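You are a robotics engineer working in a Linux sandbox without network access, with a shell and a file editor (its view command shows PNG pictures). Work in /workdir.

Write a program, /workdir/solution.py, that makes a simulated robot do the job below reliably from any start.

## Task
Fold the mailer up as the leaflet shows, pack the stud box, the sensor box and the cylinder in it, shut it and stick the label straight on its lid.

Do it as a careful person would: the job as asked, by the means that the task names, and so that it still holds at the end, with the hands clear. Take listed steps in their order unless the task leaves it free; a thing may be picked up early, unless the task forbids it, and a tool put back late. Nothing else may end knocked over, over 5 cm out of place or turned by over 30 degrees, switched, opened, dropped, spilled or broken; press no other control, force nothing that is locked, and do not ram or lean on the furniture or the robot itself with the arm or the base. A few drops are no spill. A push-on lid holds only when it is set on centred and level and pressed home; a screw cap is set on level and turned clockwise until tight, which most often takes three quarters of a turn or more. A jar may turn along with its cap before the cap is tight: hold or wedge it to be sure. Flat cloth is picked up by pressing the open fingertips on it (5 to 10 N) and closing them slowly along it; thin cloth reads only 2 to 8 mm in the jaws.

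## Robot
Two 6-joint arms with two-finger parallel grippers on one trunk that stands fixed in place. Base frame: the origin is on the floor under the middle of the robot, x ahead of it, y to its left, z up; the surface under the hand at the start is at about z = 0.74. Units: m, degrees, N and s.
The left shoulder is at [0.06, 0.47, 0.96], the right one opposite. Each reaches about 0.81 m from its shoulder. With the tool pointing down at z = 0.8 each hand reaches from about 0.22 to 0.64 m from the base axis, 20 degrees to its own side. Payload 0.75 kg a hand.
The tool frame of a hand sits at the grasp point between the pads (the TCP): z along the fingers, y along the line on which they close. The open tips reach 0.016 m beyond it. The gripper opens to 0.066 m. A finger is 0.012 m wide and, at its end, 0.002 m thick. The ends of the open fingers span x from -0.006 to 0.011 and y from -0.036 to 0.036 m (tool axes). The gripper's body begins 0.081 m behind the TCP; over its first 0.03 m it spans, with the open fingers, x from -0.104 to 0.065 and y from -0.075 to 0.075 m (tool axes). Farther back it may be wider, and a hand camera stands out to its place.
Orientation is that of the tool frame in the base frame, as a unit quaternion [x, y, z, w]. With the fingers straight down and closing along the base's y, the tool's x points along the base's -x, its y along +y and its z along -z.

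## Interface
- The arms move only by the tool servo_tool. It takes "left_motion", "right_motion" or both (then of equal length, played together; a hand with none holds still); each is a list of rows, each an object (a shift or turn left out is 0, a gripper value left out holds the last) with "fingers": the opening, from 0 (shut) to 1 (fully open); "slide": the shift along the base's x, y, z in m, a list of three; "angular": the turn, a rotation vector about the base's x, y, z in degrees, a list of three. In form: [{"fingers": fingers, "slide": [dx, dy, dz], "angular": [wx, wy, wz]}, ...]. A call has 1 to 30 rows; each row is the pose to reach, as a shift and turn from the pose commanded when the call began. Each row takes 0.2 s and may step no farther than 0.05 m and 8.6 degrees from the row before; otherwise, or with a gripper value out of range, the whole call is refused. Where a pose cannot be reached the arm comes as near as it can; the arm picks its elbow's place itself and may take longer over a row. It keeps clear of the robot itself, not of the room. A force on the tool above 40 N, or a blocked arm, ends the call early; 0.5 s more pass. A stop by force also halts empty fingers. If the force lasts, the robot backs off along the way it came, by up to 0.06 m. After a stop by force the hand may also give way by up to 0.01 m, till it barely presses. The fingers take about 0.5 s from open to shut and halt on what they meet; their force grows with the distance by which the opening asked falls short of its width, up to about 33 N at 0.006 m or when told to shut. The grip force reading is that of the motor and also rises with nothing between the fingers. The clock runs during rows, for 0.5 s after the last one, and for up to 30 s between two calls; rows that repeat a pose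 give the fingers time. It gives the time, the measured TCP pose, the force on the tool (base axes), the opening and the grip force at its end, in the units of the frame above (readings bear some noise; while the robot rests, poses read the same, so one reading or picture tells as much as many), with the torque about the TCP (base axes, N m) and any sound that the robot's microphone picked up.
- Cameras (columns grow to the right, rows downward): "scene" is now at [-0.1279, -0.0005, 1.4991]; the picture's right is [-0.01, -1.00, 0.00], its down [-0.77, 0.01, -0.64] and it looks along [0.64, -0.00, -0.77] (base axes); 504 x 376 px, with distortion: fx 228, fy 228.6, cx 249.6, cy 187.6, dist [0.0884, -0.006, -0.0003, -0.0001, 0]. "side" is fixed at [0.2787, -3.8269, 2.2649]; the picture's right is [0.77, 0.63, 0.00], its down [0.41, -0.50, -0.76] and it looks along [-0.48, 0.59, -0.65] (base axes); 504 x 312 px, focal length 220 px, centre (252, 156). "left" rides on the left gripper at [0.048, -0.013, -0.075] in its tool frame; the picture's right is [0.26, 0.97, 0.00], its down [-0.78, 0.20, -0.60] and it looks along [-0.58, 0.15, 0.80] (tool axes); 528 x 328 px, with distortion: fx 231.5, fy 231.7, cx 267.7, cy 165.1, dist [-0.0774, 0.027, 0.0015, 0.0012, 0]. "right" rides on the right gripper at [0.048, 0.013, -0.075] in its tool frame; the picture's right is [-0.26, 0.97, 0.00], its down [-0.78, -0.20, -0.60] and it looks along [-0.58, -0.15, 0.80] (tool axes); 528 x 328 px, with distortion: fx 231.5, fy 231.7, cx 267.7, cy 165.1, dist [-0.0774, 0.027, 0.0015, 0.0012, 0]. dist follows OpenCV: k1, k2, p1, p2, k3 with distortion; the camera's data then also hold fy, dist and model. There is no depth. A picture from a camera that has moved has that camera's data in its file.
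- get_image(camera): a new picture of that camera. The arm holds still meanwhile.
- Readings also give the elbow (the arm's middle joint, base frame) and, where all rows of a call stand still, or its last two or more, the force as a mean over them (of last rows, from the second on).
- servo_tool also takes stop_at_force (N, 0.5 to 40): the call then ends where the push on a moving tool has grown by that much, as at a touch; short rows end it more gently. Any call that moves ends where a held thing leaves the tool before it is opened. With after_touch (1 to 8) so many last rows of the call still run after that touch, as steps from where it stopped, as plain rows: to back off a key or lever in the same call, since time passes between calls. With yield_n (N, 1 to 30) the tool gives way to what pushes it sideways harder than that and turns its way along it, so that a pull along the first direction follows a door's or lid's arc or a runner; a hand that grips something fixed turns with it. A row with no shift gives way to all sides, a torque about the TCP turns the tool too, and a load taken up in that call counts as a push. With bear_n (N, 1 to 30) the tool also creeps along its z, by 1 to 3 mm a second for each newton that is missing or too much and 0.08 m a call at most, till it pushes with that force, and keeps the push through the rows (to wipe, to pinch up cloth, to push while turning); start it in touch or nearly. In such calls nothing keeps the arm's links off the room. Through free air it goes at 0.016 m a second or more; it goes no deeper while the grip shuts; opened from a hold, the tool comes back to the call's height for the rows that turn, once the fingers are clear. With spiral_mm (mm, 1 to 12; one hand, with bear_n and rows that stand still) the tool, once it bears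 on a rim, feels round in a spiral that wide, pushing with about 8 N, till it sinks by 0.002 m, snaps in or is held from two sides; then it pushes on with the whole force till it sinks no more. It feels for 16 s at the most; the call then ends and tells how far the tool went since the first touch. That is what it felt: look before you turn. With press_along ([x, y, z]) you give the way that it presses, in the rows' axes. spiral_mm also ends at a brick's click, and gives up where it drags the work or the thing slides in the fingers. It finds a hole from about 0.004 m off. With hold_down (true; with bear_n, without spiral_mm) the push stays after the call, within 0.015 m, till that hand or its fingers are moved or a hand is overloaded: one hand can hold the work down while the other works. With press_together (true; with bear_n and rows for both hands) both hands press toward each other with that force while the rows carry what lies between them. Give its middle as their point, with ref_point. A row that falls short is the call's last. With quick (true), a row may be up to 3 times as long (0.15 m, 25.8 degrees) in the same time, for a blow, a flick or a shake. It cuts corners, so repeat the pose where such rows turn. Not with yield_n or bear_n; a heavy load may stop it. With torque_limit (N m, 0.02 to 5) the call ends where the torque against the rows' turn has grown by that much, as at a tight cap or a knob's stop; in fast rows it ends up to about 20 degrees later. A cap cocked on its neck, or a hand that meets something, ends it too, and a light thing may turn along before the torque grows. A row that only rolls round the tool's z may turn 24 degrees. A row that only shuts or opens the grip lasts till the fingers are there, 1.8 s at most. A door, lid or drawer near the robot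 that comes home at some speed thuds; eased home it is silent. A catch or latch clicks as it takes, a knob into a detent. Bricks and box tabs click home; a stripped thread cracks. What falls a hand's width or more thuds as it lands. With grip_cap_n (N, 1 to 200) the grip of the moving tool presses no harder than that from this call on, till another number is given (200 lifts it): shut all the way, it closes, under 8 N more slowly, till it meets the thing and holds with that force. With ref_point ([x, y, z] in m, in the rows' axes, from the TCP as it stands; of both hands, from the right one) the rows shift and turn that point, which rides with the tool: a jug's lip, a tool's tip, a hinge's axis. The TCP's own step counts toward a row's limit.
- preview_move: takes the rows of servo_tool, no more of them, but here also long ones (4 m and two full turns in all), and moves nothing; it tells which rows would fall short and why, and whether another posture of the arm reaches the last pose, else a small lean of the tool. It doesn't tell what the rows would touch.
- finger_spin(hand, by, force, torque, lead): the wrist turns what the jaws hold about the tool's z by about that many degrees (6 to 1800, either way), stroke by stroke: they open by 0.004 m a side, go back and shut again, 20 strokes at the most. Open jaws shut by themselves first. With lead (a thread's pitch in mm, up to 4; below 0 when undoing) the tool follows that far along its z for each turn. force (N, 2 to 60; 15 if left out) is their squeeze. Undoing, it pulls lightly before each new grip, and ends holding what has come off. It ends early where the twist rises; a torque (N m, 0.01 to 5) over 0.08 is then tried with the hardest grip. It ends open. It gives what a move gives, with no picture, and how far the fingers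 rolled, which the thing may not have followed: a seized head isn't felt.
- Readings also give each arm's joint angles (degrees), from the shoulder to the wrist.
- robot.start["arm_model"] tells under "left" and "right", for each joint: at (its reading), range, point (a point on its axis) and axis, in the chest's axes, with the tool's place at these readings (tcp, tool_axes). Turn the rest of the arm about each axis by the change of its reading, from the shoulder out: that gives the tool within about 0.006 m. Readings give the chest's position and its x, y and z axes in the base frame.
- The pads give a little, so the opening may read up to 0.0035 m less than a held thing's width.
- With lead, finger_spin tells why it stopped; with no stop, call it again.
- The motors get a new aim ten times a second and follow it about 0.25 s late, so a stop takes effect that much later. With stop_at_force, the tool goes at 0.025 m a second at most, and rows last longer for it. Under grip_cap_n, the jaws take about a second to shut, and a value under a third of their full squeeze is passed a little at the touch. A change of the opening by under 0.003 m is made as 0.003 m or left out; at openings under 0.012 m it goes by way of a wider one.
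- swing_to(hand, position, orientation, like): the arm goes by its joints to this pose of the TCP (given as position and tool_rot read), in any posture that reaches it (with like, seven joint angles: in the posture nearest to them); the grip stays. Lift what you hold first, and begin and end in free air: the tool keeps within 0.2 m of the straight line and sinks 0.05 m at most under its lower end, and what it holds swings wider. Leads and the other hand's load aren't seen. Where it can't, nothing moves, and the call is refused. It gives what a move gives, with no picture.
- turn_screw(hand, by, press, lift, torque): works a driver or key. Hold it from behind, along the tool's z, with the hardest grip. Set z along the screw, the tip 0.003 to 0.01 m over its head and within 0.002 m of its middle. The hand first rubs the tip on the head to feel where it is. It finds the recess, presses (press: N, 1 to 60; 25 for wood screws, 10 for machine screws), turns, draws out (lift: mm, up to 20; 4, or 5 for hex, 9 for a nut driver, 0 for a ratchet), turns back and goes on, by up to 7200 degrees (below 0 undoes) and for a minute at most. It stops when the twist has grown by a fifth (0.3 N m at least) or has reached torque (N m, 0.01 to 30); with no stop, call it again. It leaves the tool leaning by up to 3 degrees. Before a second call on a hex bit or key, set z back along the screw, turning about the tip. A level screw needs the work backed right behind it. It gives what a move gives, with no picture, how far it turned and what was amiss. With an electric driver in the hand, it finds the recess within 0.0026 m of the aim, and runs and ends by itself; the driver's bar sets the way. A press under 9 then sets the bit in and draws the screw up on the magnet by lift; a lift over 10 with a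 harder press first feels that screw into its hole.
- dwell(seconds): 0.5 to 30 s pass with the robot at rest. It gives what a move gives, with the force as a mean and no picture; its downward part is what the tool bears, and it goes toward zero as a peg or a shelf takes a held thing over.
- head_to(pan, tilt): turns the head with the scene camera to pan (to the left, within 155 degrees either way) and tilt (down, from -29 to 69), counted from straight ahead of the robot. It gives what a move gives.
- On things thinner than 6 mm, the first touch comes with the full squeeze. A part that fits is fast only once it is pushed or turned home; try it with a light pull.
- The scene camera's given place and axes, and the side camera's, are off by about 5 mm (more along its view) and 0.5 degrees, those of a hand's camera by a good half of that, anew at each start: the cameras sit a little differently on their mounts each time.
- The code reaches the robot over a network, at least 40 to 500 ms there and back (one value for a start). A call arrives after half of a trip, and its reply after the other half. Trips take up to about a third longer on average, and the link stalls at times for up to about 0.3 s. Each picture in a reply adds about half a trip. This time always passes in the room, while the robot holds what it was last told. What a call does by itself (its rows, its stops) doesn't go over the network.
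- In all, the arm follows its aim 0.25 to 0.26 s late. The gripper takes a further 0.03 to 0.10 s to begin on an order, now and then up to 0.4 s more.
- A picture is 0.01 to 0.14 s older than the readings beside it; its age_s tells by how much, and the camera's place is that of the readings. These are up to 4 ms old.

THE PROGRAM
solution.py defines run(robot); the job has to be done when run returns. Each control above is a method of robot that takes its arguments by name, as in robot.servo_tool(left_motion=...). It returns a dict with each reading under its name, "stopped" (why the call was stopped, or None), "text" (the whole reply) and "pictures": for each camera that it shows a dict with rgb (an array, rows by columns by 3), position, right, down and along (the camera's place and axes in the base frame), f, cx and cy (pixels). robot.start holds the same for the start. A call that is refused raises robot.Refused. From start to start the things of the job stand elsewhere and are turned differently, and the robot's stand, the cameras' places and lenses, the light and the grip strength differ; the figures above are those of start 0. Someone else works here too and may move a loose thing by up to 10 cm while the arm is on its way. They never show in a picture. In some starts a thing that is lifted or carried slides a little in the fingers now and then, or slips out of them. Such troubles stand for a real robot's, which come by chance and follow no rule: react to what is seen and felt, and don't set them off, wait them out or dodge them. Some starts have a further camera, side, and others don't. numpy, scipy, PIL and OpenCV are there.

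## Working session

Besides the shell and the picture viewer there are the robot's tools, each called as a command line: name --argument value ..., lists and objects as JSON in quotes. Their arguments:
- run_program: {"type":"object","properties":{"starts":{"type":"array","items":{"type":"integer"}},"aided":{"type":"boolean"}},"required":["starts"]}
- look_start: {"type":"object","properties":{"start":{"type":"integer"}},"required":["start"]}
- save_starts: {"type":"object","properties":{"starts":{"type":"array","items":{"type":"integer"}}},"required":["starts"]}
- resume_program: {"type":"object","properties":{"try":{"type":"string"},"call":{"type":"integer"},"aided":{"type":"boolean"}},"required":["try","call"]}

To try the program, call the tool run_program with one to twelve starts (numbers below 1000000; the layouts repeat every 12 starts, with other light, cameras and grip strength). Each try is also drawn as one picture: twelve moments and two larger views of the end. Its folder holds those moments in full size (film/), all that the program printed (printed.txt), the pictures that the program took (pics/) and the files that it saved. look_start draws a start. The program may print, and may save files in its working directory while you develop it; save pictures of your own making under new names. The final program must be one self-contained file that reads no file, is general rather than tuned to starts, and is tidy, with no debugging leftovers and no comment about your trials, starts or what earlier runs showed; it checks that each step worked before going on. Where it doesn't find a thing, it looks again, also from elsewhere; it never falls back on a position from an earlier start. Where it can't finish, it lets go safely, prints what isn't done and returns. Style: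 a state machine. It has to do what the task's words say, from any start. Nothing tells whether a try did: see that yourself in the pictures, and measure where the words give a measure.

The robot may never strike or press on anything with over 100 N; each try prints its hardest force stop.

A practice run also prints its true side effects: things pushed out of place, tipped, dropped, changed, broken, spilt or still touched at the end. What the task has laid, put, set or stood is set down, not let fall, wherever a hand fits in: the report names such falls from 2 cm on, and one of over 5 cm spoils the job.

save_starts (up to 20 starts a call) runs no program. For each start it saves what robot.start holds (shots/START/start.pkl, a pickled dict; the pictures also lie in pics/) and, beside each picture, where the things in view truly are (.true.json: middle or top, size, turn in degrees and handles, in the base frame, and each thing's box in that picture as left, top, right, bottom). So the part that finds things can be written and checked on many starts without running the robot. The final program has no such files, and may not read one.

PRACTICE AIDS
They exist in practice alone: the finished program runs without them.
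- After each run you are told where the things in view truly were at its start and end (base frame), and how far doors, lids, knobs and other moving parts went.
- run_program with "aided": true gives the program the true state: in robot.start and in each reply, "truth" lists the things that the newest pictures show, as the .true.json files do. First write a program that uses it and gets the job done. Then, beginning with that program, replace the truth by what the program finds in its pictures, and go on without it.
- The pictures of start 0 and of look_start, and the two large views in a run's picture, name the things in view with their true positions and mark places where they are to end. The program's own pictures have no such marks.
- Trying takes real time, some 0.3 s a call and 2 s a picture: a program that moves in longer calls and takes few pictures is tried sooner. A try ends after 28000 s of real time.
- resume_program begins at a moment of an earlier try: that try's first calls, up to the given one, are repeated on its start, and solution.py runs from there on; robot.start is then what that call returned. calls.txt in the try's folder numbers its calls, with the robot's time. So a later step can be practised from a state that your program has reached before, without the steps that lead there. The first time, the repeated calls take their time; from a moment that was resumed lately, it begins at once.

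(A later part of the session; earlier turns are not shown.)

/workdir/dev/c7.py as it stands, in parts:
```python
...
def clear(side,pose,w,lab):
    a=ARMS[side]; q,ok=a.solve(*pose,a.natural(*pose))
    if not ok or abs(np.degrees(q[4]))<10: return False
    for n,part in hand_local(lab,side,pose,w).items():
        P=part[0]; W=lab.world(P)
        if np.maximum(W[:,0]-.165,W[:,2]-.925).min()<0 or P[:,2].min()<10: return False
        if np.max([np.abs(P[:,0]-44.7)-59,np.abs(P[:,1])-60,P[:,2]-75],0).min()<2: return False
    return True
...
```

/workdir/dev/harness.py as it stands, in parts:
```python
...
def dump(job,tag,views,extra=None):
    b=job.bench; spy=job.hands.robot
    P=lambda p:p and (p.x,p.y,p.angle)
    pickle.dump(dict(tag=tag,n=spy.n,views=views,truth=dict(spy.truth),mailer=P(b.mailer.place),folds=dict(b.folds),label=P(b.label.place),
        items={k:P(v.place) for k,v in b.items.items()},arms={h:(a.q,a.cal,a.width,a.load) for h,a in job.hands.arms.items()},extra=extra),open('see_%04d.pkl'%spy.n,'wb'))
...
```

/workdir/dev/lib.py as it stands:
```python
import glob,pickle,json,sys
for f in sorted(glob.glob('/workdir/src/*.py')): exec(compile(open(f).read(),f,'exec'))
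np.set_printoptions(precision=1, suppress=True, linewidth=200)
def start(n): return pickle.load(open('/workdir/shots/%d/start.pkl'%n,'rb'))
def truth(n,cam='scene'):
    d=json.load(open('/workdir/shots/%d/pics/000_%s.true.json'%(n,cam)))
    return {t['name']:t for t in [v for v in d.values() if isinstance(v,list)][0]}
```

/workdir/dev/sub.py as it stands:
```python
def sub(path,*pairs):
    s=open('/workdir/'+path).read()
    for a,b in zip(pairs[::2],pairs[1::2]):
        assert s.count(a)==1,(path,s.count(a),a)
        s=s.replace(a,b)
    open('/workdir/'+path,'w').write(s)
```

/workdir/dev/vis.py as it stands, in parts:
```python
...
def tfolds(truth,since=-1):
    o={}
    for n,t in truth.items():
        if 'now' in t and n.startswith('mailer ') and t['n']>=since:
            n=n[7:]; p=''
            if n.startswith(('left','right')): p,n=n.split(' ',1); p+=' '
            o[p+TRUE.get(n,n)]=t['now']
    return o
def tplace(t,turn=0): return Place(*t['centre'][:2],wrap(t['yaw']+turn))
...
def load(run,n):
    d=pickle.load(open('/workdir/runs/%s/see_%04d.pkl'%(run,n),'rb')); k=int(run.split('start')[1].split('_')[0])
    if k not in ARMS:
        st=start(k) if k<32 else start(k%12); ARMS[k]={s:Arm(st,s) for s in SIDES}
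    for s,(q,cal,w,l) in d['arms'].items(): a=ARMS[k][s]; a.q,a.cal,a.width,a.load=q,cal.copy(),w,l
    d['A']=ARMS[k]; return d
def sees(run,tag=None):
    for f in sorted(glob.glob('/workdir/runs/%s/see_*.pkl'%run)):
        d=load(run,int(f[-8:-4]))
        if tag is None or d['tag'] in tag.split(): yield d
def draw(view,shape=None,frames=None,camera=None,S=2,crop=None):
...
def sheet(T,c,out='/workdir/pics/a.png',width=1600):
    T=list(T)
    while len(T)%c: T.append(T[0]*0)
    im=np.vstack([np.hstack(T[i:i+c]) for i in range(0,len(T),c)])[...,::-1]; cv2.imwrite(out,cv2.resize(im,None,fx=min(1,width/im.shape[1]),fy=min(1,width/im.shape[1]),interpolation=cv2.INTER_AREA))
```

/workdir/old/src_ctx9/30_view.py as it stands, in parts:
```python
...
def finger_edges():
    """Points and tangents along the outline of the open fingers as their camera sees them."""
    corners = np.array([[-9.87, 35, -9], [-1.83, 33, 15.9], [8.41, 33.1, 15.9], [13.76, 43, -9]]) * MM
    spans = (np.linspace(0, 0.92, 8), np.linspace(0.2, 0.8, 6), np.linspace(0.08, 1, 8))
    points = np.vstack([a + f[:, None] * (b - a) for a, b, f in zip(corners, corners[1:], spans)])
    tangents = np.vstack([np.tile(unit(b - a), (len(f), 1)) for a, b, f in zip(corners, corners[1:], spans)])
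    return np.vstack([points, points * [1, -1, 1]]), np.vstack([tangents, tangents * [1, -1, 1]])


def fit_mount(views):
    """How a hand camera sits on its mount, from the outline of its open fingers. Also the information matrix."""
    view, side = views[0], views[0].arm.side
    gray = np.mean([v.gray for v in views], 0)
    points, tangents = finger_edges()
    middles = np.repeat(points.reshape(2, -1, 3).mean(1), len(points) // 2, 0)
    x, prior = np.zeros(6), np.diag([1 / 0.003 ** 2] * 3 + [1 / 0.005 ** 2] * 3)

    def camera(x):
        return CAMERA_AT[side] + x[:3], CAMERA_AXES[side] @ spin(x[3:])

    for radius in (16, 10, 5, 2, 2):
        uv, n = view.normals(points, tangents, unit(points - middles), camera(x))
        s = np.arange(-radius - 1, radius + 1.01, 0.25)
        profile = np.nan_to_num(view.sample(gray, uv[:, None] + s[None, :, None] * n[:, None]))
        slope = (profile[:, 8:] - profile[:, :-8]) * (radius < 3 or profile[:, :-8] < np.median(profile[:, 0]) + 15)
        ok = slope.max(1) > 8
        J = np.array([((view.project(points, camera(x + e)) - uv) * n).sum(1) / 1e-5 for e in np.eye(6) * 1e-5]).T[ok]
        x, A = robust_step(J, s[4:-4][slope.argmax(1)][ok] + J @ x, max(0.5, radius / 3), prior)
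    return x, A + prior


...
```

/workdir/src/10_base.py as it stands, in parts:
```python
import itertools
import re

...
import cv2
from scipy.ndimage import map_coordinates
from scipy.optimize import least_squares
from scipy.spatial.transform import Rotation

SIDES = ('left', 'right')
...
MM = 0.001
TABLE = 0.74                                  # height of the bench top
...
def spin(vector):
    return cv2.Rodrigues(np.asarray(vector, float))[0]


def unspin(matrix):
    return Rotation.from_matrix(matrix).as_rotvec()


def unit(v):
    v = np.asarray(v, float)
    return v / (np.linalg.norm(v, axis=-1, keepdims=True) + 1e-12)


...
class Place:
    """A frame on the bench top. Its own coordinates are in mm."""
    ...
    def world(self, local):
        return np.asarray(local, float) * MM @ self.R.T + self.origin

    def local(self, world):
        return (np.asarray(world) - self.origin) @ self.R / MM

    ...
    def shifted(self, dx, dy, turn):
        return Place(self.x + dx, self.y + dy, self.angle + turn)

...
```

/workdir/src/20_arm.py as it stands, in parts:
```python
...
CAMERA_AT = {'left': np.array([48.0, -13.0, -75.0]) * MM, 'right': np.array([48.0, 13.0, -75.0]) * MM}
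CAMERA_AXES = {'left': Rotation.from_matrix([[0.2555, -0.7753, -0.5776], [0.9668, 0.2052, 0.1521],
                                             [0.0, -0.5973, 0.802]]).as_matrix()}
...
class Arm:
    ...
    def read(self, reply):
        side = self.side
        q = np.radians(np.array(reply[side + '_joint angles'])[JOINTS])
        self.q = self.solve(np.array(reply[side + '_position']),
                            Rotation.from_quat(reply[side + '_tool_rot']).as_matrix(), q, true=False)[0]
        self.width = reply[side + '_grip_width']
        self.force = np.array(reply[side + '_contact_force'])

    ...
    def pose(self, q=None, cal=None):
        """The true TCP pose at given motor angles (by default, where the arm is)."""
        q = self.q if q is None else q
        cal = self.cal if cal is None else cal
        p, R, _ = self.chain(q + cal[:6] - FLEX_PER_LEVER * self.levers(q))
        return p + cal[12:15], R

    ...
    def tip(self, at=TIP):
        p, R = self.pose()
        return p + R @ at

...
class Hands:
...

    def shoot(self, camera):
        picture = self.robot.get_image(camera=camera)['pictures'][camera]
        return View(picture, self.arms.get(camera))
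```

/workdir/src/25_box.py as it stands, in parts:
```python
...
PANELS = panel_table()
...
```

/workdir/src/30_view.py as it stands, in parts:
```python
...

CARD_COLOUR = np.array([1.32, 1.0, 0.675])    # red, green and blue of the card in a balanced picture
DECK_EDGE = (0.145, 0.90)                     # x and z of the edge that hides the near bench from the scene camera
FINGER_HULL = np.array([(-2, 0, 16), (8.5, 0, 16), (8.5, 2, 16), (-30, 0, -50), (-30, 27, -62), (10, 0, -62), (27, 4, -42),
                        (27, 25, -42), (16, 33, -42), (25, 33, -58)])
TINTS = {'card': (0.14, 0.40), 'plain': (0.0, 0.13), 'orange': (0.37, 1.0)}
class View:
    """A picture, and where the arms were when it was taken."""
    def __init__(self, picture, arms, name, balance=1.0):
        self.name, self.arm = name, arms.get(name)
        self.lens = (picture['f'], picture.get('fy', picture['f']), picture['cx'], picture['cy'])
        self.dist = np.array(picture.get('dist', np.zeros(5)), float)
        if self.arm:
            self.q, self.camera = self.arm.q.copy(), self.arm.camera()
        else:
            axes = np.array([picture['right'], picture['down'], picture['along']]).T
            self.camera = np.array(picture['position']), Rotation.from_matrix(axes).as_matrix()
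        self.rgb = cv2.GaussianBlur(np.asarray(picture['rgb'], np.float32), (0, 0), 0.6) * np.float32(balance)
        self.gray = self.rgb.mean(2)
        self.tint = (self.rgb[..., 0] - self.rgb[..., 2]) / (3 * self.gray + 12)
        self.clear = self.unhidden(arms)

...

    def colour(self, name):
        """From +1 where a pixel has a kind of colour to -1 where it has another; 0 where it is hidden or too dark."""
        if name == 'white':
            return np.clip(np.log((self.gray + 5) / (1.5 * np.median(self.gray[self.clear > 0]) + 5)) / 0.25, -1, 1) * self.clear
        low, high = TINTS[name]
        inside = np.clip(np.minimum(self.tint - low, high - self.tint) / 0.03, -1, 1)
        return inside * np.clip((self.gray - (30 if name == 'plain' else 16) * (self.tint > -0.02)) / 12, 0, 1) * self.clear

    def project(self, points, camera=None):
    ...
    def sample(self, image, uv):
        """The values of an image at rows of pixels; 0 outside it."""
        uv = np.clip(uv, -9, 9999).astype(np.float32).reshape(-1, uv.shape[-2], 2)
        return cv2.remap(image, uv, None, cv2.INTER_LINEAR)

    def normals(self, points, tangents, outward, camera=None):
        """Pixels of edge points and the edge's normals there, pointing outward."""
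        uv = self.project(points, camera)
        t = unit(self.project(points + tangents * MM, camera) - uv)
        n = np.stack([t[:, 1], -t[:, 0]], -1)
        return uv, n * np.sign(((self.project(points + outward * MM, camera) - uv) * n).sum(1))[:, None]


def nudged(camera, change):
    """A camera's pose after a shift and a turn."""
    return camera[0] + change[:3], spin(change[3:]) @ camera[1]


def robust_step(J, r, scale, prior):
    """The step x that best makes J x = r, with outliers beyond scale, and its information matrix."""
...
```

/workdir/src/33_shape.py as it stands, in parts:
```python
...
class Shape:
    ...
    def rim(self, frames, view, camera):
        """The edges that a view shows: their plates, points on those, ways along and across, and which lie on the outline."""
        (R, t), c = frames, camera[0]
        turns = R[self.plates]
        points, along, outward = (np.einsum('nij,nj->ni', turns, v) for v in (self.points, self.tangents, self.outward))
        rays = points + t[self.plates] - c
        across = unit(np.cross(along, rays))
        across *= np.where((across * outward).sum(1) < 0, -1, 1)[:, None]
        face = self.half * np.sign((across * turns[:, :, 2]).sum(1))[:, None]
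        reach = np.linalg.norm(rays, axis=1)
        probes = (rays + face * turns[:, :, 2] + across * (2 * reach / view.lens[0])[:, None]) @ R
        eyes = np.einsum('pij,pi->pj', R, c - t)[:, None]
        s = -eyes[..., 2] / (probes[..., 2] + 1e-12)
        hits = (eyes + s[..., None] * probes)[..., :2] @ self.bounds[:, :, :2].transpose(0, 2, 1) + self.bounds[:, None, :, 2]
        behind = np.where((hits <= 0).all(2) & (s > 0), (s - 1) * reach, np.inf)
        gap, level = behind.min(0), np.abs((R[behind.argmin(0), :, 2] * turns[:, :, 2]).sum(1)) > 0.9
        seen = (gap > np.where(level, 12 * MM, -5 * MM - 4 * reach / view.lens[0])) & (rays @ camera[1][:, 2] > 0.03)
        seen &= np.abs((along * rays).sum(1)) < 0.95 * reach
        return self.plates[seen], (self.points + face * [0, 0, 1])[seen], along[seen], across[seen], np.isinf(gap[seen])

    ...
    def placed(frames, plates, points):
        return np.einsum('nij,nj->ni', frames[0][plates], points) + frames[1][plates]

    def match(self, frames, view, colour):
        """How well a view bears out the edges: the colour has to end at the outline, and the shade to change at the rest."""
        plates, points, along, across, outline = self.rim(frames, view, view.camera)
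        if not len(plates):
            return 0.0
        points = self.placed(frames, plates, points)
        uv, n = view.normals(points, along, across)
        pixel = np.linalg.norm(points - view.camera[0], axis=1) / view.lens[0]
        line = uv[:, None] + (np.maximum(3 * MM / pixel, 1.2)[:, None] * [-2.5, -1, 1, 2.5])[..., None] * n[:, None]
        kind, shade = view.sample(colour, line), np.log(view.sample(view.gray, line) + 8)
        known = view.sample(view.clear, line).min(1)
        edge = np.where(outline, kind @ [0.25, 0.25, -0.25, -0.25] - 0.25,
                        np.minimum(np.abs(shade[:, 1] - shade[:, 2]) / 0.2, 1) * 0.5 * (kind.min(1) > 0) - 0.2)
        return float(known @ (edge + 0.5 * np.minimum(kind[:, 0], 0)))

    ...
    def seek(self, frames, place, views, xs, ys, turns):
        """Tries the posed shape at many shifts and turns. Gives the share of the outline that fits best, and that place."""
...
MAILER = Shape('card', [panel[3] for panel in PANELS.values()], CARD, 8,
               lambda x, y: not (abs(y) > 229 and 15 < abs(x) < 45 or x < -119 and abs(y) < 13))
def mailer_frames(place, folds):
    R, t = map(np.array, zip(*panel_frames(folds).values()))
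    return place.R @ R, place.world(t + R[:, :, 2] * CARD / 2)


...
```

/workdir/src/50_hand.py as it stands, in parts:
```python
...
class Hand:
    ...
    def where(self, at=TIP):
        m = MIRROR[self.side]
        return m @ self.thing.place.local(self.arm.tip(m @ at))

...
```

```bash
cd /workdir; cat dev/sub.py; python3 - <<'E'
exec(open('dev/sub.py').read())
sub('src/30_view.py',"""FINGER_HULL = np.array([(-2, 0, 16), (8.5, 0, 16), (8.5, 2, 16), (-30, 0, -50), (-30, 27, -62), (10, 0, -62), (27, 4, -42),
                        (27, 25, -42), (16, 33, -42), (25, 33, -58)])""",
"""FINGER_HULL = np.array([(-2, 0, 16), (8.5, 0, 16), (-17, 1, -40), (-20, 5, -62), (10, 0, -62), (10, 32, -62), (12, 33, -42),
                        (26, 3, -44), (26, 25, -44), (26, 27, -56)])""",
"CARD_COLOUR = np.array([1.32, 1.0, 0.675])    # red, green and blue of the card in a balanced picture",
"BENCH_COLOUR = np.array([0.92, 1.0, 1.12])    # red, green and blue of the bench top in a balanced picture",
"DECK_EDGE = (0.145, 0.90) ","DECK_EDGE = (0.140, 0.90) ")
sub('src/30_view.py',"""    def colour(self, name):""","""    def bench_balance(self):
        \"\"\"The colour gains that give the bench top its known colour.\"\"\"
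        x, y = np.meshgrid(np.arange(0.2, 0.62, 0.01), np.arange(-0.45, 0.6, 0.01))
        uv = self.project(np.stack([x, y, np.full_like(x, TABLE)], -1))
        rgb = self.sample(self.rgb, uv)[self.sample(self.clear, uv) > 0.9] + 1
        warmth = rgb[:, 0] / rgb[:, 2]
        bench = np.median(rgb[warmth < np.percentile(warmth, 10) * 1.25], axis=0)
        return BENCH_COLOUR * bench[1] / bench

    def without(self, blocks):
        \"\"\"The same view, with whatever these blocks cover counted as hidden.\"\"\"
        view = copy.copy(self)
        view.clear = self.clear.copy()
        for middle, axes, half in blocks:
            corners = middle + (np.array(list(itertools.product((-1, 1), repeat=3))) * (half + 3 * MM)) @ axes.T
            if np.all(unit(corners - self.camera[0]) @ self.camera[1][:, 2] > 0.3):
                cv2.fillConvexPoly(view.clear, cv2.convexHull(np.round(self.project(corners)).astype(np.int32)), 0)
        return view

    def colour(self, name):""")
sub('src/10_base.py',"import itertools\n","import copy\nimport itertools\n","from scipy.ndimage import map_coordinates\n","")
sub('src/20_arm.py',"""
    def shoot(self, camera):
        picture = self.robot.get_image(camera=camera)['pictures'][camera]
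        return View(picture, self.arms.get(camera))
""","")
E
cat > src/37_cal.py <<'E'


# ---------------------------------------------------------------- calibration

ARM_SPREAD = np.r_[np.radians([1.0, 1.0, 1.0, 3.0, 3.0, 3.0]), [0.03] * 3, [0.05] * 3, [0.001] * 3]
SCENE_SPREAD = np.r_[[0.005] * 3, np.radians([0.5] * 3)]


def finger_edges():
    """Points and tangents along the outline of the open fingers as their camera sees them."""
    corners = np.array([[-9.87, 35, -9], [-1.83, 33, 15.9], [8.41, 33.1, 15.9], [13.76, 43, -9]]) * MM
    spans = (np.linspace(0, 0.92, 8), np.linspace(0.2, 0.8, 6), np.linspace(0.08, 1, 8))
    points = np.vstack([a + f[:, None] * (b - a) for a, b, f in zip(corners, corners[1:], spans)])
    tangents = np.vstack([np.tile(unit(b - a), (len(f), 1)) for a, b, f in zip(corners, corners[1:], spans)])
    return np.vstack([points, points * [1, -1, 1]]), np.vstack([tangents, tangents * [1, -1, 1]])


def fit_mount(views):
    """How a hand camera sits on its mount, from the outline of its open fingers. Also the information matrix."""
    view, side = views[0], views[0].name
    gray = np.mean([v.gray for v in views], 0)
    points, tangents = finger_edges()
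    middles = np.repeat(points.reshape(2, -1, 3).mean(1), len(points) // 2, 0)
    x, prior = np.zeros(6), np.diag([1 / 0.003 ** 2] * 3 + [1 / 0.005 ** 2] * 3)

    def camera(x):
        return CAMERA_AT[side] + x[:3], CAMERA_AXES[side] @ spin(x[3:])

    for radius in (16, 10, 5, 2, 2):
        uv, n = view.normals(points, tangents, unit(points - middles), camera(x))
        s = np.arange(-radius - 1, radius + 1.01, 0.25)
        profile = view.sample(gray, uv[:, None] + s[None, :, None] * n[:, None])
        slope = (profile[:, 8:] - profile[:, :-8]) * (radius < 3 or profile[:, :-8] < np.median(profile[:, 0]) + 15)
        ok = slope.max(1) > 8
        J = np.array([((view.project(points, camera(x + e)) - uv) * n).sum(1) / 1e-5 for e in np.eye(6) * 1e-5]).T[ok]
        x, A = robust_step(J, s[4:-4][slope.argmax(1)][ok] + J @ x, max(0.5, radius / 3), prior)
    return x, A + prior


def fit_camera(view, frames, rough):
    """Where a camera was, from the mailer at a known place; with the weights of that pose and how well it fits."""
    view, colour = copy.copy(view), view.colour('card')
    if rough and view.arm:
        (c, R), wrist, best = view.camera, view.arm.pose(view.q)[0], np.zeros(3)

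        def swung(turn):
            return wrist + spin(turn) @ (c - wrist), spin(turn) @ R

        for step, n in ((2.0, 3), (0.8, 1)):
            grid = best + np.radians(step) * (np.indices((2 * n + 1,) * 3).reshape(3, -1).T - n)
            best = max(grid, key=lambda turn: MAILER.match(frames, view, colour, swung(turn)))
        view.camera = swung(best)
    _, (change,), information = MAILER.fit(lambda _: frames, [], [], [view], (14, 10, 6, 4, 3, 2) if rough else (6, 4, 2, 2),
                                           play=[0.02] * 3 + [0.08] * 3)
    camera = nudged(view.camera, change)
    spread = np.linalg.inv(information + np.eye(6)) + np.diag([0.0007 ** 2] * 3 + [0.002 ** 2] * 3) * (1 if view.arm else 0.1)
    return camera, np.linalg.inv(np.linalg.cholesky(spread)), MAILER.match(frames, view, colour, camera)


def calibrate(arms, scene_error, sightings, places, mounts):
    """Fits the errors of both arms and of the scene camera, and the places of the mailer, to the sightings.

    A sighting is a view, the index of the mailer's place, the camera's pose in that place's frame and its weights."""
    def unpack(x):
        return ({'left': x[:15], 'right': x[15:30]}, x[30:36],
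                [place.shifted(*change) for place, change in zip(places, x[36:].reshape(-1, 3))])

    def errors(x):
        cals, scene, at = unpack(x)
        out = [x / spread] + [np.linalg.cholesky(A).T @ (cals[side][6:12] - m) for side, (m, A) in mounts.items()]
        for view, k, (c, R), weights in sightings:
            c0, R0 = view.arm.camera(view.q, cals[view.name]) if view.arm else nudged(view.given, scene)
            out.append(weights @ np.r_[at[k].world(c) - c0, unspin(at[k].R @ R @ R0.T)])
        return np.concatenate(out)

    spread = np.r_[ARM_SPREAD, ARM_SPREAD, SCENE_SPREAD, [0.05, 0.05, 5] * len(places)]
    x = np.r_[arms['left'].cal, arms['right'].cal, scene_error, np.zeros(3 * len(places))]
    fit = least_squares(errors, x, loss='soft_l1', f_scale=1.5, x_scale=spread, max_nfev=8)
    return (*unpack(fit.x), fit.cost / len(sightings))
E
python3 - <<'E'
exec(open('/workdir/dev/sub.py').read())
sub('/workdir/src/33_shape.py',"""    def match(self, frames, view, colour):""","""    def match(self, frames, view, colour, camera=None):""",
"""        plates, points, along, across, outline = self.rim(frames, view, view.camera)
        if not len(plates):
            return 0.0
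        points = self.placed(frames, plates, points)
        uv, n = view.normals(points, along, across)
        pixel = np.linalg.norm(points - view.camera[0], axis=1) / view.lens[0]""",
"""        camera = camera or view.camera
        plates, points, along, across, outline = self.rim(frames, view, camera)
        if not len(plates):
            return 0.0
        points = self.placed(frames, plates, points)
        uv, n = view.normals(points, along, across, camera)
        pixel = np.linalg.norm(points - camera[0], axis=1) / view.lens[0]""")
sub('/workdir/src/30_view.py',"""            self.camera = np.array(picture['position']), Rotation.from_matrix(axes).as_matrix()""",
"""            self.given = self.camera = np.array(picture['position']), Rotation.from_matrix(axes).as_matrix()""")
E
cat > dev/v5.py <<'E'
exec(open('dev/vis.py').read())
import time
FLAT={n:0. for n in PANELS}
def survey(run):
    D=list(sees(run,'bench sight')); A=D[0]['A']
    for a in A.values(): a.cal=np.zeros(15)
    V=[]; bal={}
    for d in D:
        d=load(run,d['n'])
        for a in A.values(): a.cal=np.zeros(15)
        c,p,_=d['views'][0]
        if c not in bal: bal[c]=View(p,A,c).bench_balance()
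        V.append(View(p,A,c,bal[c]))
    p0=Place(.33,.08,0); t=time.time()
    sc,p=MAILER.seek(mailer_frames(p0,FLAT),p0,V[:1],np.arange(-.14,.2,.008),np.arange(-.2,.21,.008),np.arange(-64,65,4))
    x,_,_=MAILER.fit(lambda x:mailer_frames(p.shifted(*x),FLAT),[0,0,0],[.02,.02,5],V[:1],(10,6,4,3)); p=p.shifted(*x); t1=time.time()
    mounts={s:fit_mount([v for v in V if v.name==s]) for s in SIDES}; se=np.zeros(6); P=[p]
    for rough in (True,False):
        S=[];Q=[]
        for v in V:
            v.camera=v.arm.camera(v.q) if v.arm else nudged(v.given,se)
            (c,R),W,m=fit_camera(v,mailer_frames(P[0],FLAT),rough); Q.append(int(m))
            if m>25: S.append((v,0,(P[0].local(c),P[0].R.T@R),W))
        cals,se,P,cost=calibrate(A,se,S,P,mounts)
        for s in SIDES: A[s].cal=cals[s].copy()
    T=tplace(D[0]['truth']['mailer'],90)
    print(run,'%.2f'%sc,T.local(p.origin)[:2],'->',T.local(P[0].origin)[:2],'%.1f'%(P[0].angle-T.angle),Q,'%.1f'%cost,'t %.1f %.1f'%(t1-t,time.time()-t1))
    return cals,se,bal,P[0],T
if __name__=='__main__':
    out={}
    for run in ['084_start%d'%k for k in (0,1,3,5,6,7)]+['074_start%d'%k for k in (2,4,8,9)]+['071_start11']:
        r=survey(run); out[run]=(r[0],r[1],r[2],(r[3].x-r[4].x,r[3].y-r[4].y))
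    pickle.dump(out,open('dev/cals.pkl','wb'))
E
python3 dev/v5.py
```

```text
def sub(path,*pairs):
    s=open('/workdir/'+path).read()
    for a,b in zip(pairs[::2],pairs[1::2]):
        assert s.count(a)==1,(path,s.count(a),a)
        s=s.replace(a,b)
    open('/workdir/'+path,'w').write(s)Traceback (most recent call last):
  File "<stdin>", line 2, in <module>
  File "<string>", line 2, in sub
FileNotFoundError: [Errno 2] No such file or directory: '/workdir//workdir/src/33_shape.py'
Traceback (most recent call last):
  File "/workdir/dev/v5.py", line 32, in <module>
    r=survey(run); out[run]=(r[0],r[1],r[2],(r[3].x-r[4].x,r[3].y-r[4].y))
  File "/workdir/dev/v5.py", line 21, in survey
    v.camera=v.arm.camera(v.q) if v.arm else nudged(v.given,se)
                                                    ^^^^^^^
AttributeError: 'View' object has no attribute 'given'
```

```bash
cd /workdir; python3 - <<'E'
exec(open('/workdir/dev/sub.py').read())
sub('src/33_shape.py',"""    def match(self, frames, view, colour):""","""    def match(self, frames, view, colour, camera=None):""",
"""        plates, points, along, across, outline = self.rim(frames, view, view.camera)
        if not len(plates):
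            return 0.0
        points = self.placed(frames, plates, points)
        uv, n = view.normals(points, along, across)
        pixel = np.linalg.norm(points - view.camera[0], axis=1) / view.lens[0]""",
"""        camera = camera or view.camera
        plates, points, along, across, outline = self.rim(frames, view, camera)
        if not len(plates):
            return 0.0
        points = self.placed(frames, plates, points)
        uv, n = view.normals(points, along, across, camera)
        pixel = np.linalg.norm(points - camera[0], axis=1) / view.lens[0]""")
sub('src/30_view.py',"""            self.camera = np.array(picture['position']), Rotation.from_matrix(axes).as_matrix()""",
"""            self.given = self.camera = np.array(picture['position']), Rotation.from_matrix(axes).as_matrix()""")
E
python3 dev/v5.py
```

```text
084_start0 0.79 [2.5 3.7] -> [-1.1  1.1] -0.3 [93, 64, 83, 66, 39, 61, 87, 68, 52, 48, 54] 14.7 t 0.7 7.3
084_start1 0.74 [ 1.7 -5. ] -> [-1.  -1.3] -0.4 [100, 87, 60, 43, 45, 23, 69, 78, 58, 54, 57] 15.2 t 0.6 7.1
084_start3 0.74 [-1.2 -2.6] -> [-1.6  0.6] -0.5 [84, 79, 57, 48, 52, 56, 69, 72, 58, 48, 59] 7.0 t 0.6 7.0
084_start5 0.82 [-1.3 13.8] -> [0.7 3.7] 1.7 [95, 72, 71, 60, 50, 64, 82, 73, 74, 57, 73] 24.1 t 0.6 7.0
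084_start6 0.72 [-14.5  -3.3] -> [2.3 5.6] 0.0 [97, 70, 82, 55, 42, 22, 95, 54, 71, 60, 70] 1.1 t 0.6 6.5
084_start7 0.63 [6.2 2. ] -> [1.  4.7] -1.4 [91, 66, 86, 67, 51, 60, 93, 63, 45, 44, 56] 18.4 t 0.6 6.7
074_start2 0.70 [-4.6 -7.8] -> [ 0.7 -2.7] -1.0 [80, 78, 74, 62, 52, 58, 89, 68, 56, 55, 56] 21.4 t 0.6 6.7
074_start4 0.62 [ 4.5 -4.5] -> [1.8 0.3] -0.4 [87, 83, 59, 34, 38, 58, 76, 58, 64, 51, 62] 19.0 t 0.6 6.8
074_start8 0.72 [-3.5 -6.8] -> [0.6 0.8] 0.5 [91, 76, 53, 33, 37, 48, 78, 16, 62, 56, 60] 7.8 t 0.7 6.6
074_start9 0.85 [-2.2  6.2] -> [-1.4  1. ] 0.4 [96, 66, 69, 59, 54, 57, 73, 72, 68, 15, 56] 38.9 t 0.6 6.7
071_start11 0.63 [ 2.6 -1.1] -> [ 1.3 -0.7] -0.3 [80, 87, 59, 55, 57, 57, 82, 64, 66, 63, 54] 13.5 t 0.6 7.0
```

```bash
cd /workdir; cat > dev/v6.py <<'E'
exec(open('dev/v5.py').read().split("if __name__")[0])
run=sys.argv[1]; cals,se,bal,P,T=survey(run); I=[]
for d in sees(run,'bench sight'):
    for s in SIDES: d['A'][s].cal=np.zeros(15)
    c,p,_=d['views'][0]; v=View(p,d['A'],c,bal[c]); F=mailer_frames(P,FLAT); cam,W,m=fit_camera(v,F,True); I.append(draw(v,MAILER,F,cam)); print(int(m),end=' ')
sheet(I,3)
E
python3 dev/v6.py 074_start9
```

```text
074_start9 0.85 [-2.2  6.2] -> [-1.4  1. ] 0.4 [96, 66, 69, 59, 54, 57, 73, 72, 68, 15, 56] 38.9 t 0.6 6.8
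96 65 69 59 54 57 73 72 68 53 55 
```

View /workdir/pics/a.png

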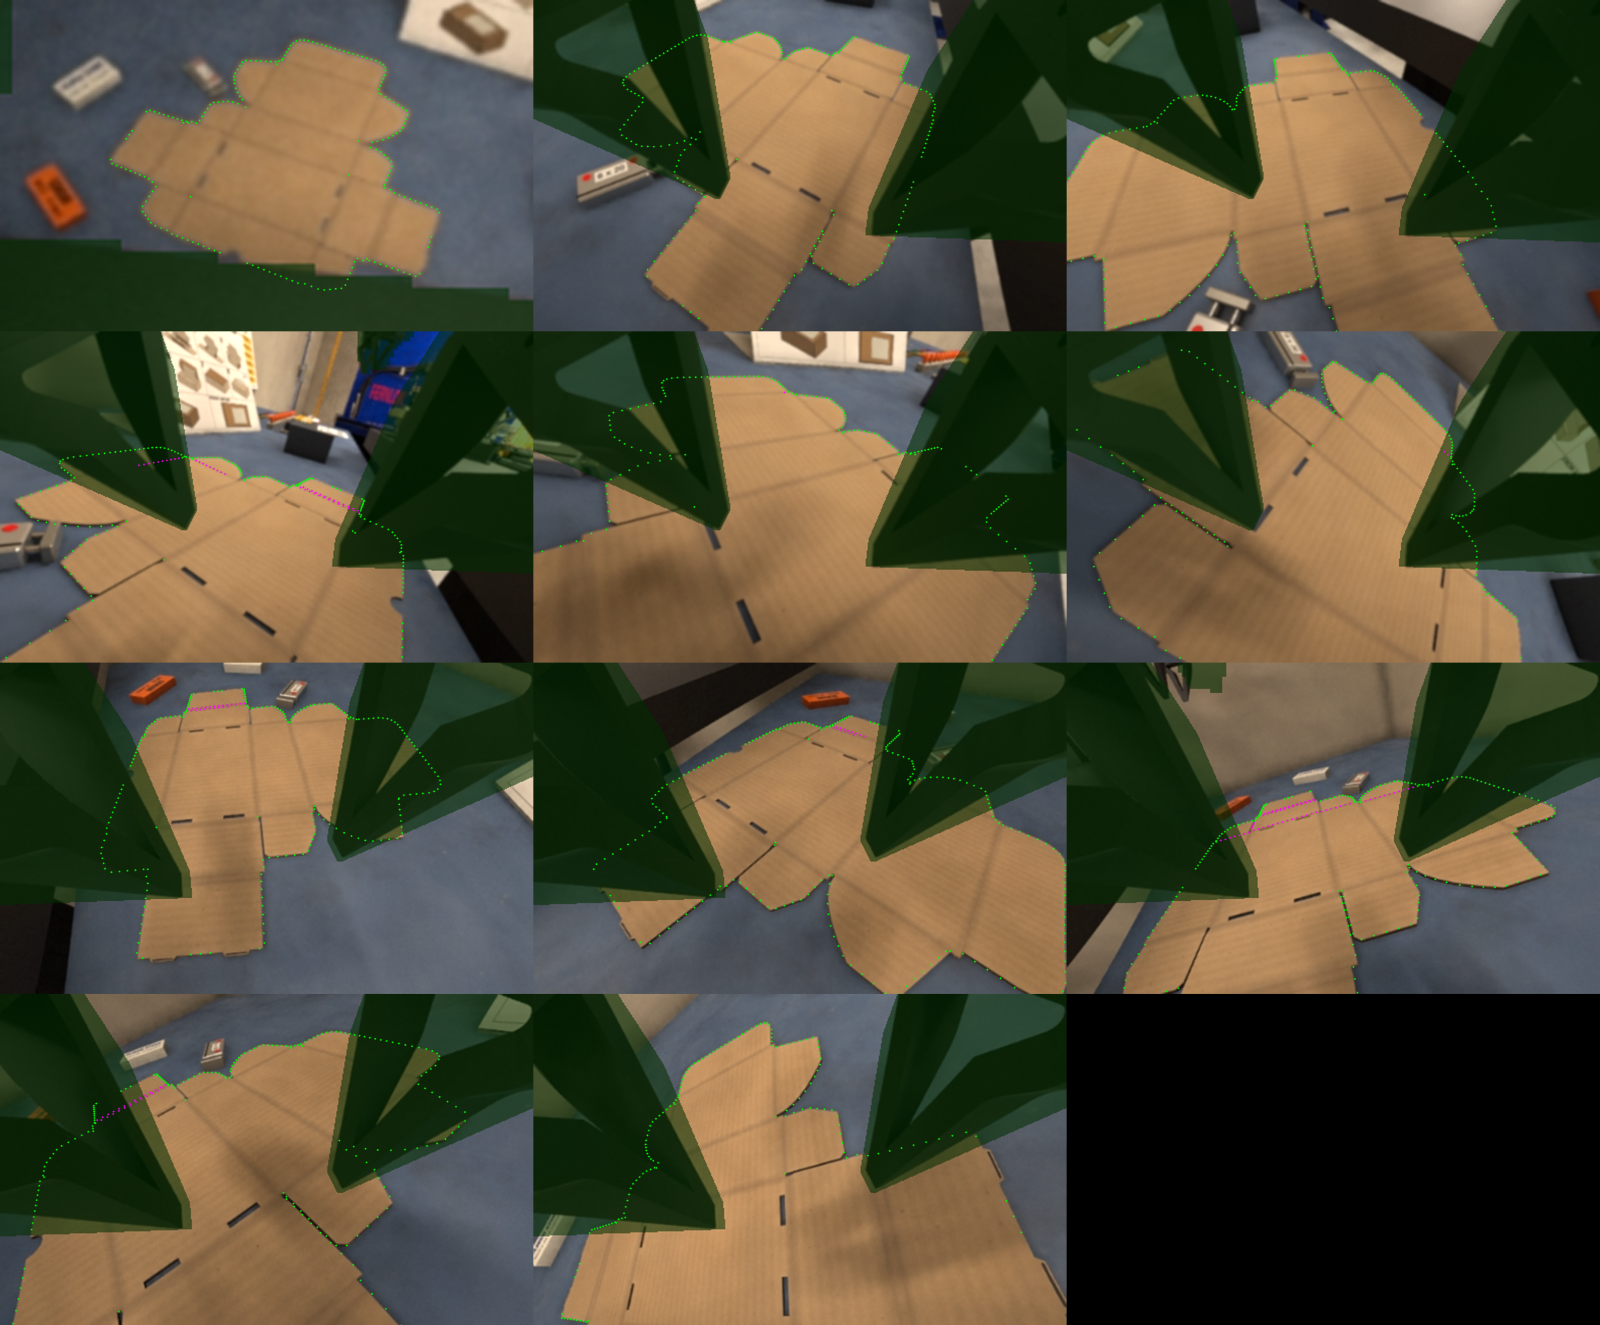

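```bash
cd /workdir; python3 - <<'E'
exec(open('/workdir/dev/sub.py').read())
sub('src/33_shape.py',"""        gap, level = behind.min(0), np.abs((R[behind.argmin(0), :, 2] * turns[:, :, 2]).sum(1)) > 0.9
        seen = (gap > np.where(level, 12 * MM, -5 * MM - 4 * reach / view.lens[0])) & (rays @ camera[1][:, 2] > 0.03)
        seen &= np.abs((along * rays).sum(1)) < 0.95 * reach
""","""        gap, backing = behind.min(0), behind.argmin(0)
        height, slant = (np.abs((R[backing, :, 2] * v).sum(1)) for v in (rays + c - t[backing], turns[:, :, 2]))
        seen = np.isinf(gap) | (gap > -5 * MM - 4 * reach / view.lens[0]) & ((slant < 0.9) | (height > 8 * MM))
        seen &= (rays @ camera[1][:, 2] > 0.03) & (np.abs((along * rays).sum(1)) < 0.95 * reach)
""")
sub('src/37_cal.py',"""    fit = least_squares(errors, x, loss='soft_l1', f_scale=1.5, x_scale=spread, max_nfev=8)
    return (*unpack(fit.x), fit.cost / len(sightings))""","""    for scale in (30, 6, 3, 3):
        r = errors(x)
        J = np.array([(r - errors(x + 1e-4 * step)) / 1e-4 for step in np.diag(spread)]).T
        x = x + spread * robust_step(J, r, scale, 1e-3 * np.eye(len(x)))[0]
    return (*unpack(x), np.sqrt(np.mean(errors(x) ** 2)))""")
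sub('src/10_base.py',"from scipy.optimize import least_squares\n","")
sub('dev/v5.py',"'%.1f'%cost","'%.2f'%cost")
E
python3 dev/v5.py
```

```text
084_start0 0.79 [2.5 3.7] -> [-3.9  3.2] -0.0 [93, 64, 83, 69, 48, 61, 87, 68, 55, 48, 53] 0.53 t 0.6 6.4
084_start1 0.74 [ 1.7 -5. ] -> [-5.7 -1.3] 0.4 [101, 87, 60, 46, 45, 51, 68, 79, 62, 55, 58] 0.61 t 0.7 6.2
084_start3 0.74 [-1.2 -2.6] -> [-1.3 -1.6] 0.4 [84, 79, 57, 51, 52, 56, 70, 72, 62, 51, 60] 0.50 t 0.6 6.5
084_start5 0.82 [-1.3 13.8] -> [-3.7  7.6] 0.4 [95, 72, 69, 64, 51, 64, 84, 74, 79, 58, 74] 0.48 t 0.7 6.3
084_start6 0.72 [-14.5  -3.3] -> [2.9 5.8] -0.0 [97, 65, 82, 59, 45, 56, 95, 54, 76, 62, 70] 0.44 t 0.6 6.0
084_start7 0.63 [6.2 2. ] -> [ 2.5 -0.5] -0.5 [92, 66, 86, 70, 52, 60, 93, 63, 48, 44, 59] 0.63 t 0.6 6.1
074_start2 0.70 [-4.6 -7.8] -> [-0.6 -1.8] -0.1 [80, 78, 74, 64, 52, 58, 89, 67, 59, 55, 57] 0.47 t 0.6 6.2
074_start4 0.62 [ 4.5 -4.5] -> [ 4.6 -0.5] -0.7 [87, 83, 59, 35, 38, 58, 81, 59, 73, 79, 62] 0.63 t 0.6 6.1
074_start8 0.72 [-3.5 -6.8] -> [3.4 0.8] 0.6 [90, 76, 53, 34, 37, 48, 80, 62, 70, 60, 60] 0.48 t 0.6 6.1
074_start9 0.85 [-2.2  6.2] -> [-6.3  1.6] 0.2 [96, 65, 69, 63, 55, 57, 75, 74, 71, 54, 55] 0.51 t 0.6 6.0
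071_start11 0.63 [ 2.5 -1.2] -> [ 1.7 -0.9] -0.3 [83, 87, 59, 57, 57, 57, 82, 64, 68, 63, 54] 0.50 t 0.6 6.0
```

```bash
cd /workdir; cat > dev/v7.py <<'E'
exec(open('dev/vis.py').read())
C=pickle.load(open('dev/cals.pkl','rb'))
for run in sys.argv[1:] or C:
    cals,se,bal,off=C[run]; E={'left':[],'right':[],'scene':[]}
    for d in sees(run,'mailer'):
        for s in SIDES: d['A'][s].cal=cals[s].copy()
        t=d['truth']['mailer']
        if t['tilt']>0: continue
        P=tplace(t,90).shifted(*off,0); folds={**d['folds'],**tfolds(d['truth'],d['n']-4)}; F=mailer_frames(P,folds)
        for c,p,_ in d['views']:
            v=View(p,d['A'],c,bal[c])
            if c=='scene':
                v.camera=nudged(v.camera,se); x,_,_=MAILER.fit(lambda x:mailer_frames(P.shifted(*x),folds),[0,0,0],[.02,.02,5],[v],(6,4,3),play=[1e-5]*6); E[c].append([-x[0]*1e3,-x[1]*1e3,-x[2],d['n']]); continue
            if np.abs(v.arm.load).max()>0: continue
            _,(ch,),I=MAILER.fit(lambda _:F,[],[],[v],(10,6,4,2),play=[.01]*3+[.005]*3); cam=nudged(v.camera,ch)
            if MAILER.match(F,v,v.colour('card'),cam)>25:
                at=(v.arm.tip()+P.origin)/2; E[c].append([*(cam[0]+spin(ch[3:])@(at-v.camera[0])-at)*1e3,d['n']])
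    print(run,' | '.join('%s n=%d %s sd %s'%(c[0],len(e),np.median(e,0)[:3],(1.48*np.median(np.abs(e-np.median(e,0)),0))[:3]) for c,e in E.items() if len(e)))
    if len(sys.argv)>1:
        for c in E: print(np.array(E[c]).T)
E
python3 dev/v7.py
```

```text
084_start0 l n=19 [0.2 0.5 0.9] sd [0.6 1.6 0.7] | r n=15 [ 0.3 -1.7 -0.1] sd [0.7 1.  0.6] | s n=27 [ 0.5 -0.2 -0.3] sd [1.  0.8 0.4]
084_start1 l n=20 [-0.6  0.7 -1.4] sd [0.6 1.1 0.5] | r n=17 [-0.7 -1.5  0.1] sd [0.5 1.1 0.5] | s n=29 [-0.1 -0.3 -0.4] sd [1.1 0.6 0.2]
084_start3 l n=27 [-0.1  0.2  0.4] sd [0.7 1.4 1. ] | r n=20 [-0.2  0.8  0.6] sd [0.8 1.9 1.1] | s n=34 [-0.1 -0.3  0.1] sd [1.2 0.7 0.4]
084_start5 l n=19 [-0.2  0.2  0.5] sd [1.3 2.1 0.5] | r n=10 [-1.  -0.7  0.1] sd [0.7 0.9 0.8] | s n=22 [-0.4  0.3 -0.5] sd [0.6 0.7 0.5]
084_start6 l n=6 [ 0.1  2.1 -0.6] sd [0.4 0.6 0.4] | r n=3 [ 0.3 -0.6 -0.5] sd [1.2 0.7 0.3] | s n=6 [0.1 0.9 0.3] sd [0.2 0.3 0.2]
084_start7 l n=27 [-0.3  3.  -1.1] sd [1.4 1.1 0.9] | r n=19 [ 1.3  1.3 -1.5] sd [1.4 2.1 0.7] | s n=34 [0.9 1.8 0.4] sd [2.3 0.9 0.4]Traceback (most recent call last):
  File "/workdir/dev/v7.py", line 9, in <module>
    P=tplace(t,90).shifted(*off,0); folds={**d['folds'],**tfolds(d['truth'],d['n']-4)}; F=mailer_frames(P,folds)
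                                                          ~~~~~~^^^^^^^^^^^^^^^^^^^^^
  File "<string>", line 7, in tfolds
KeyError: 'n'
```

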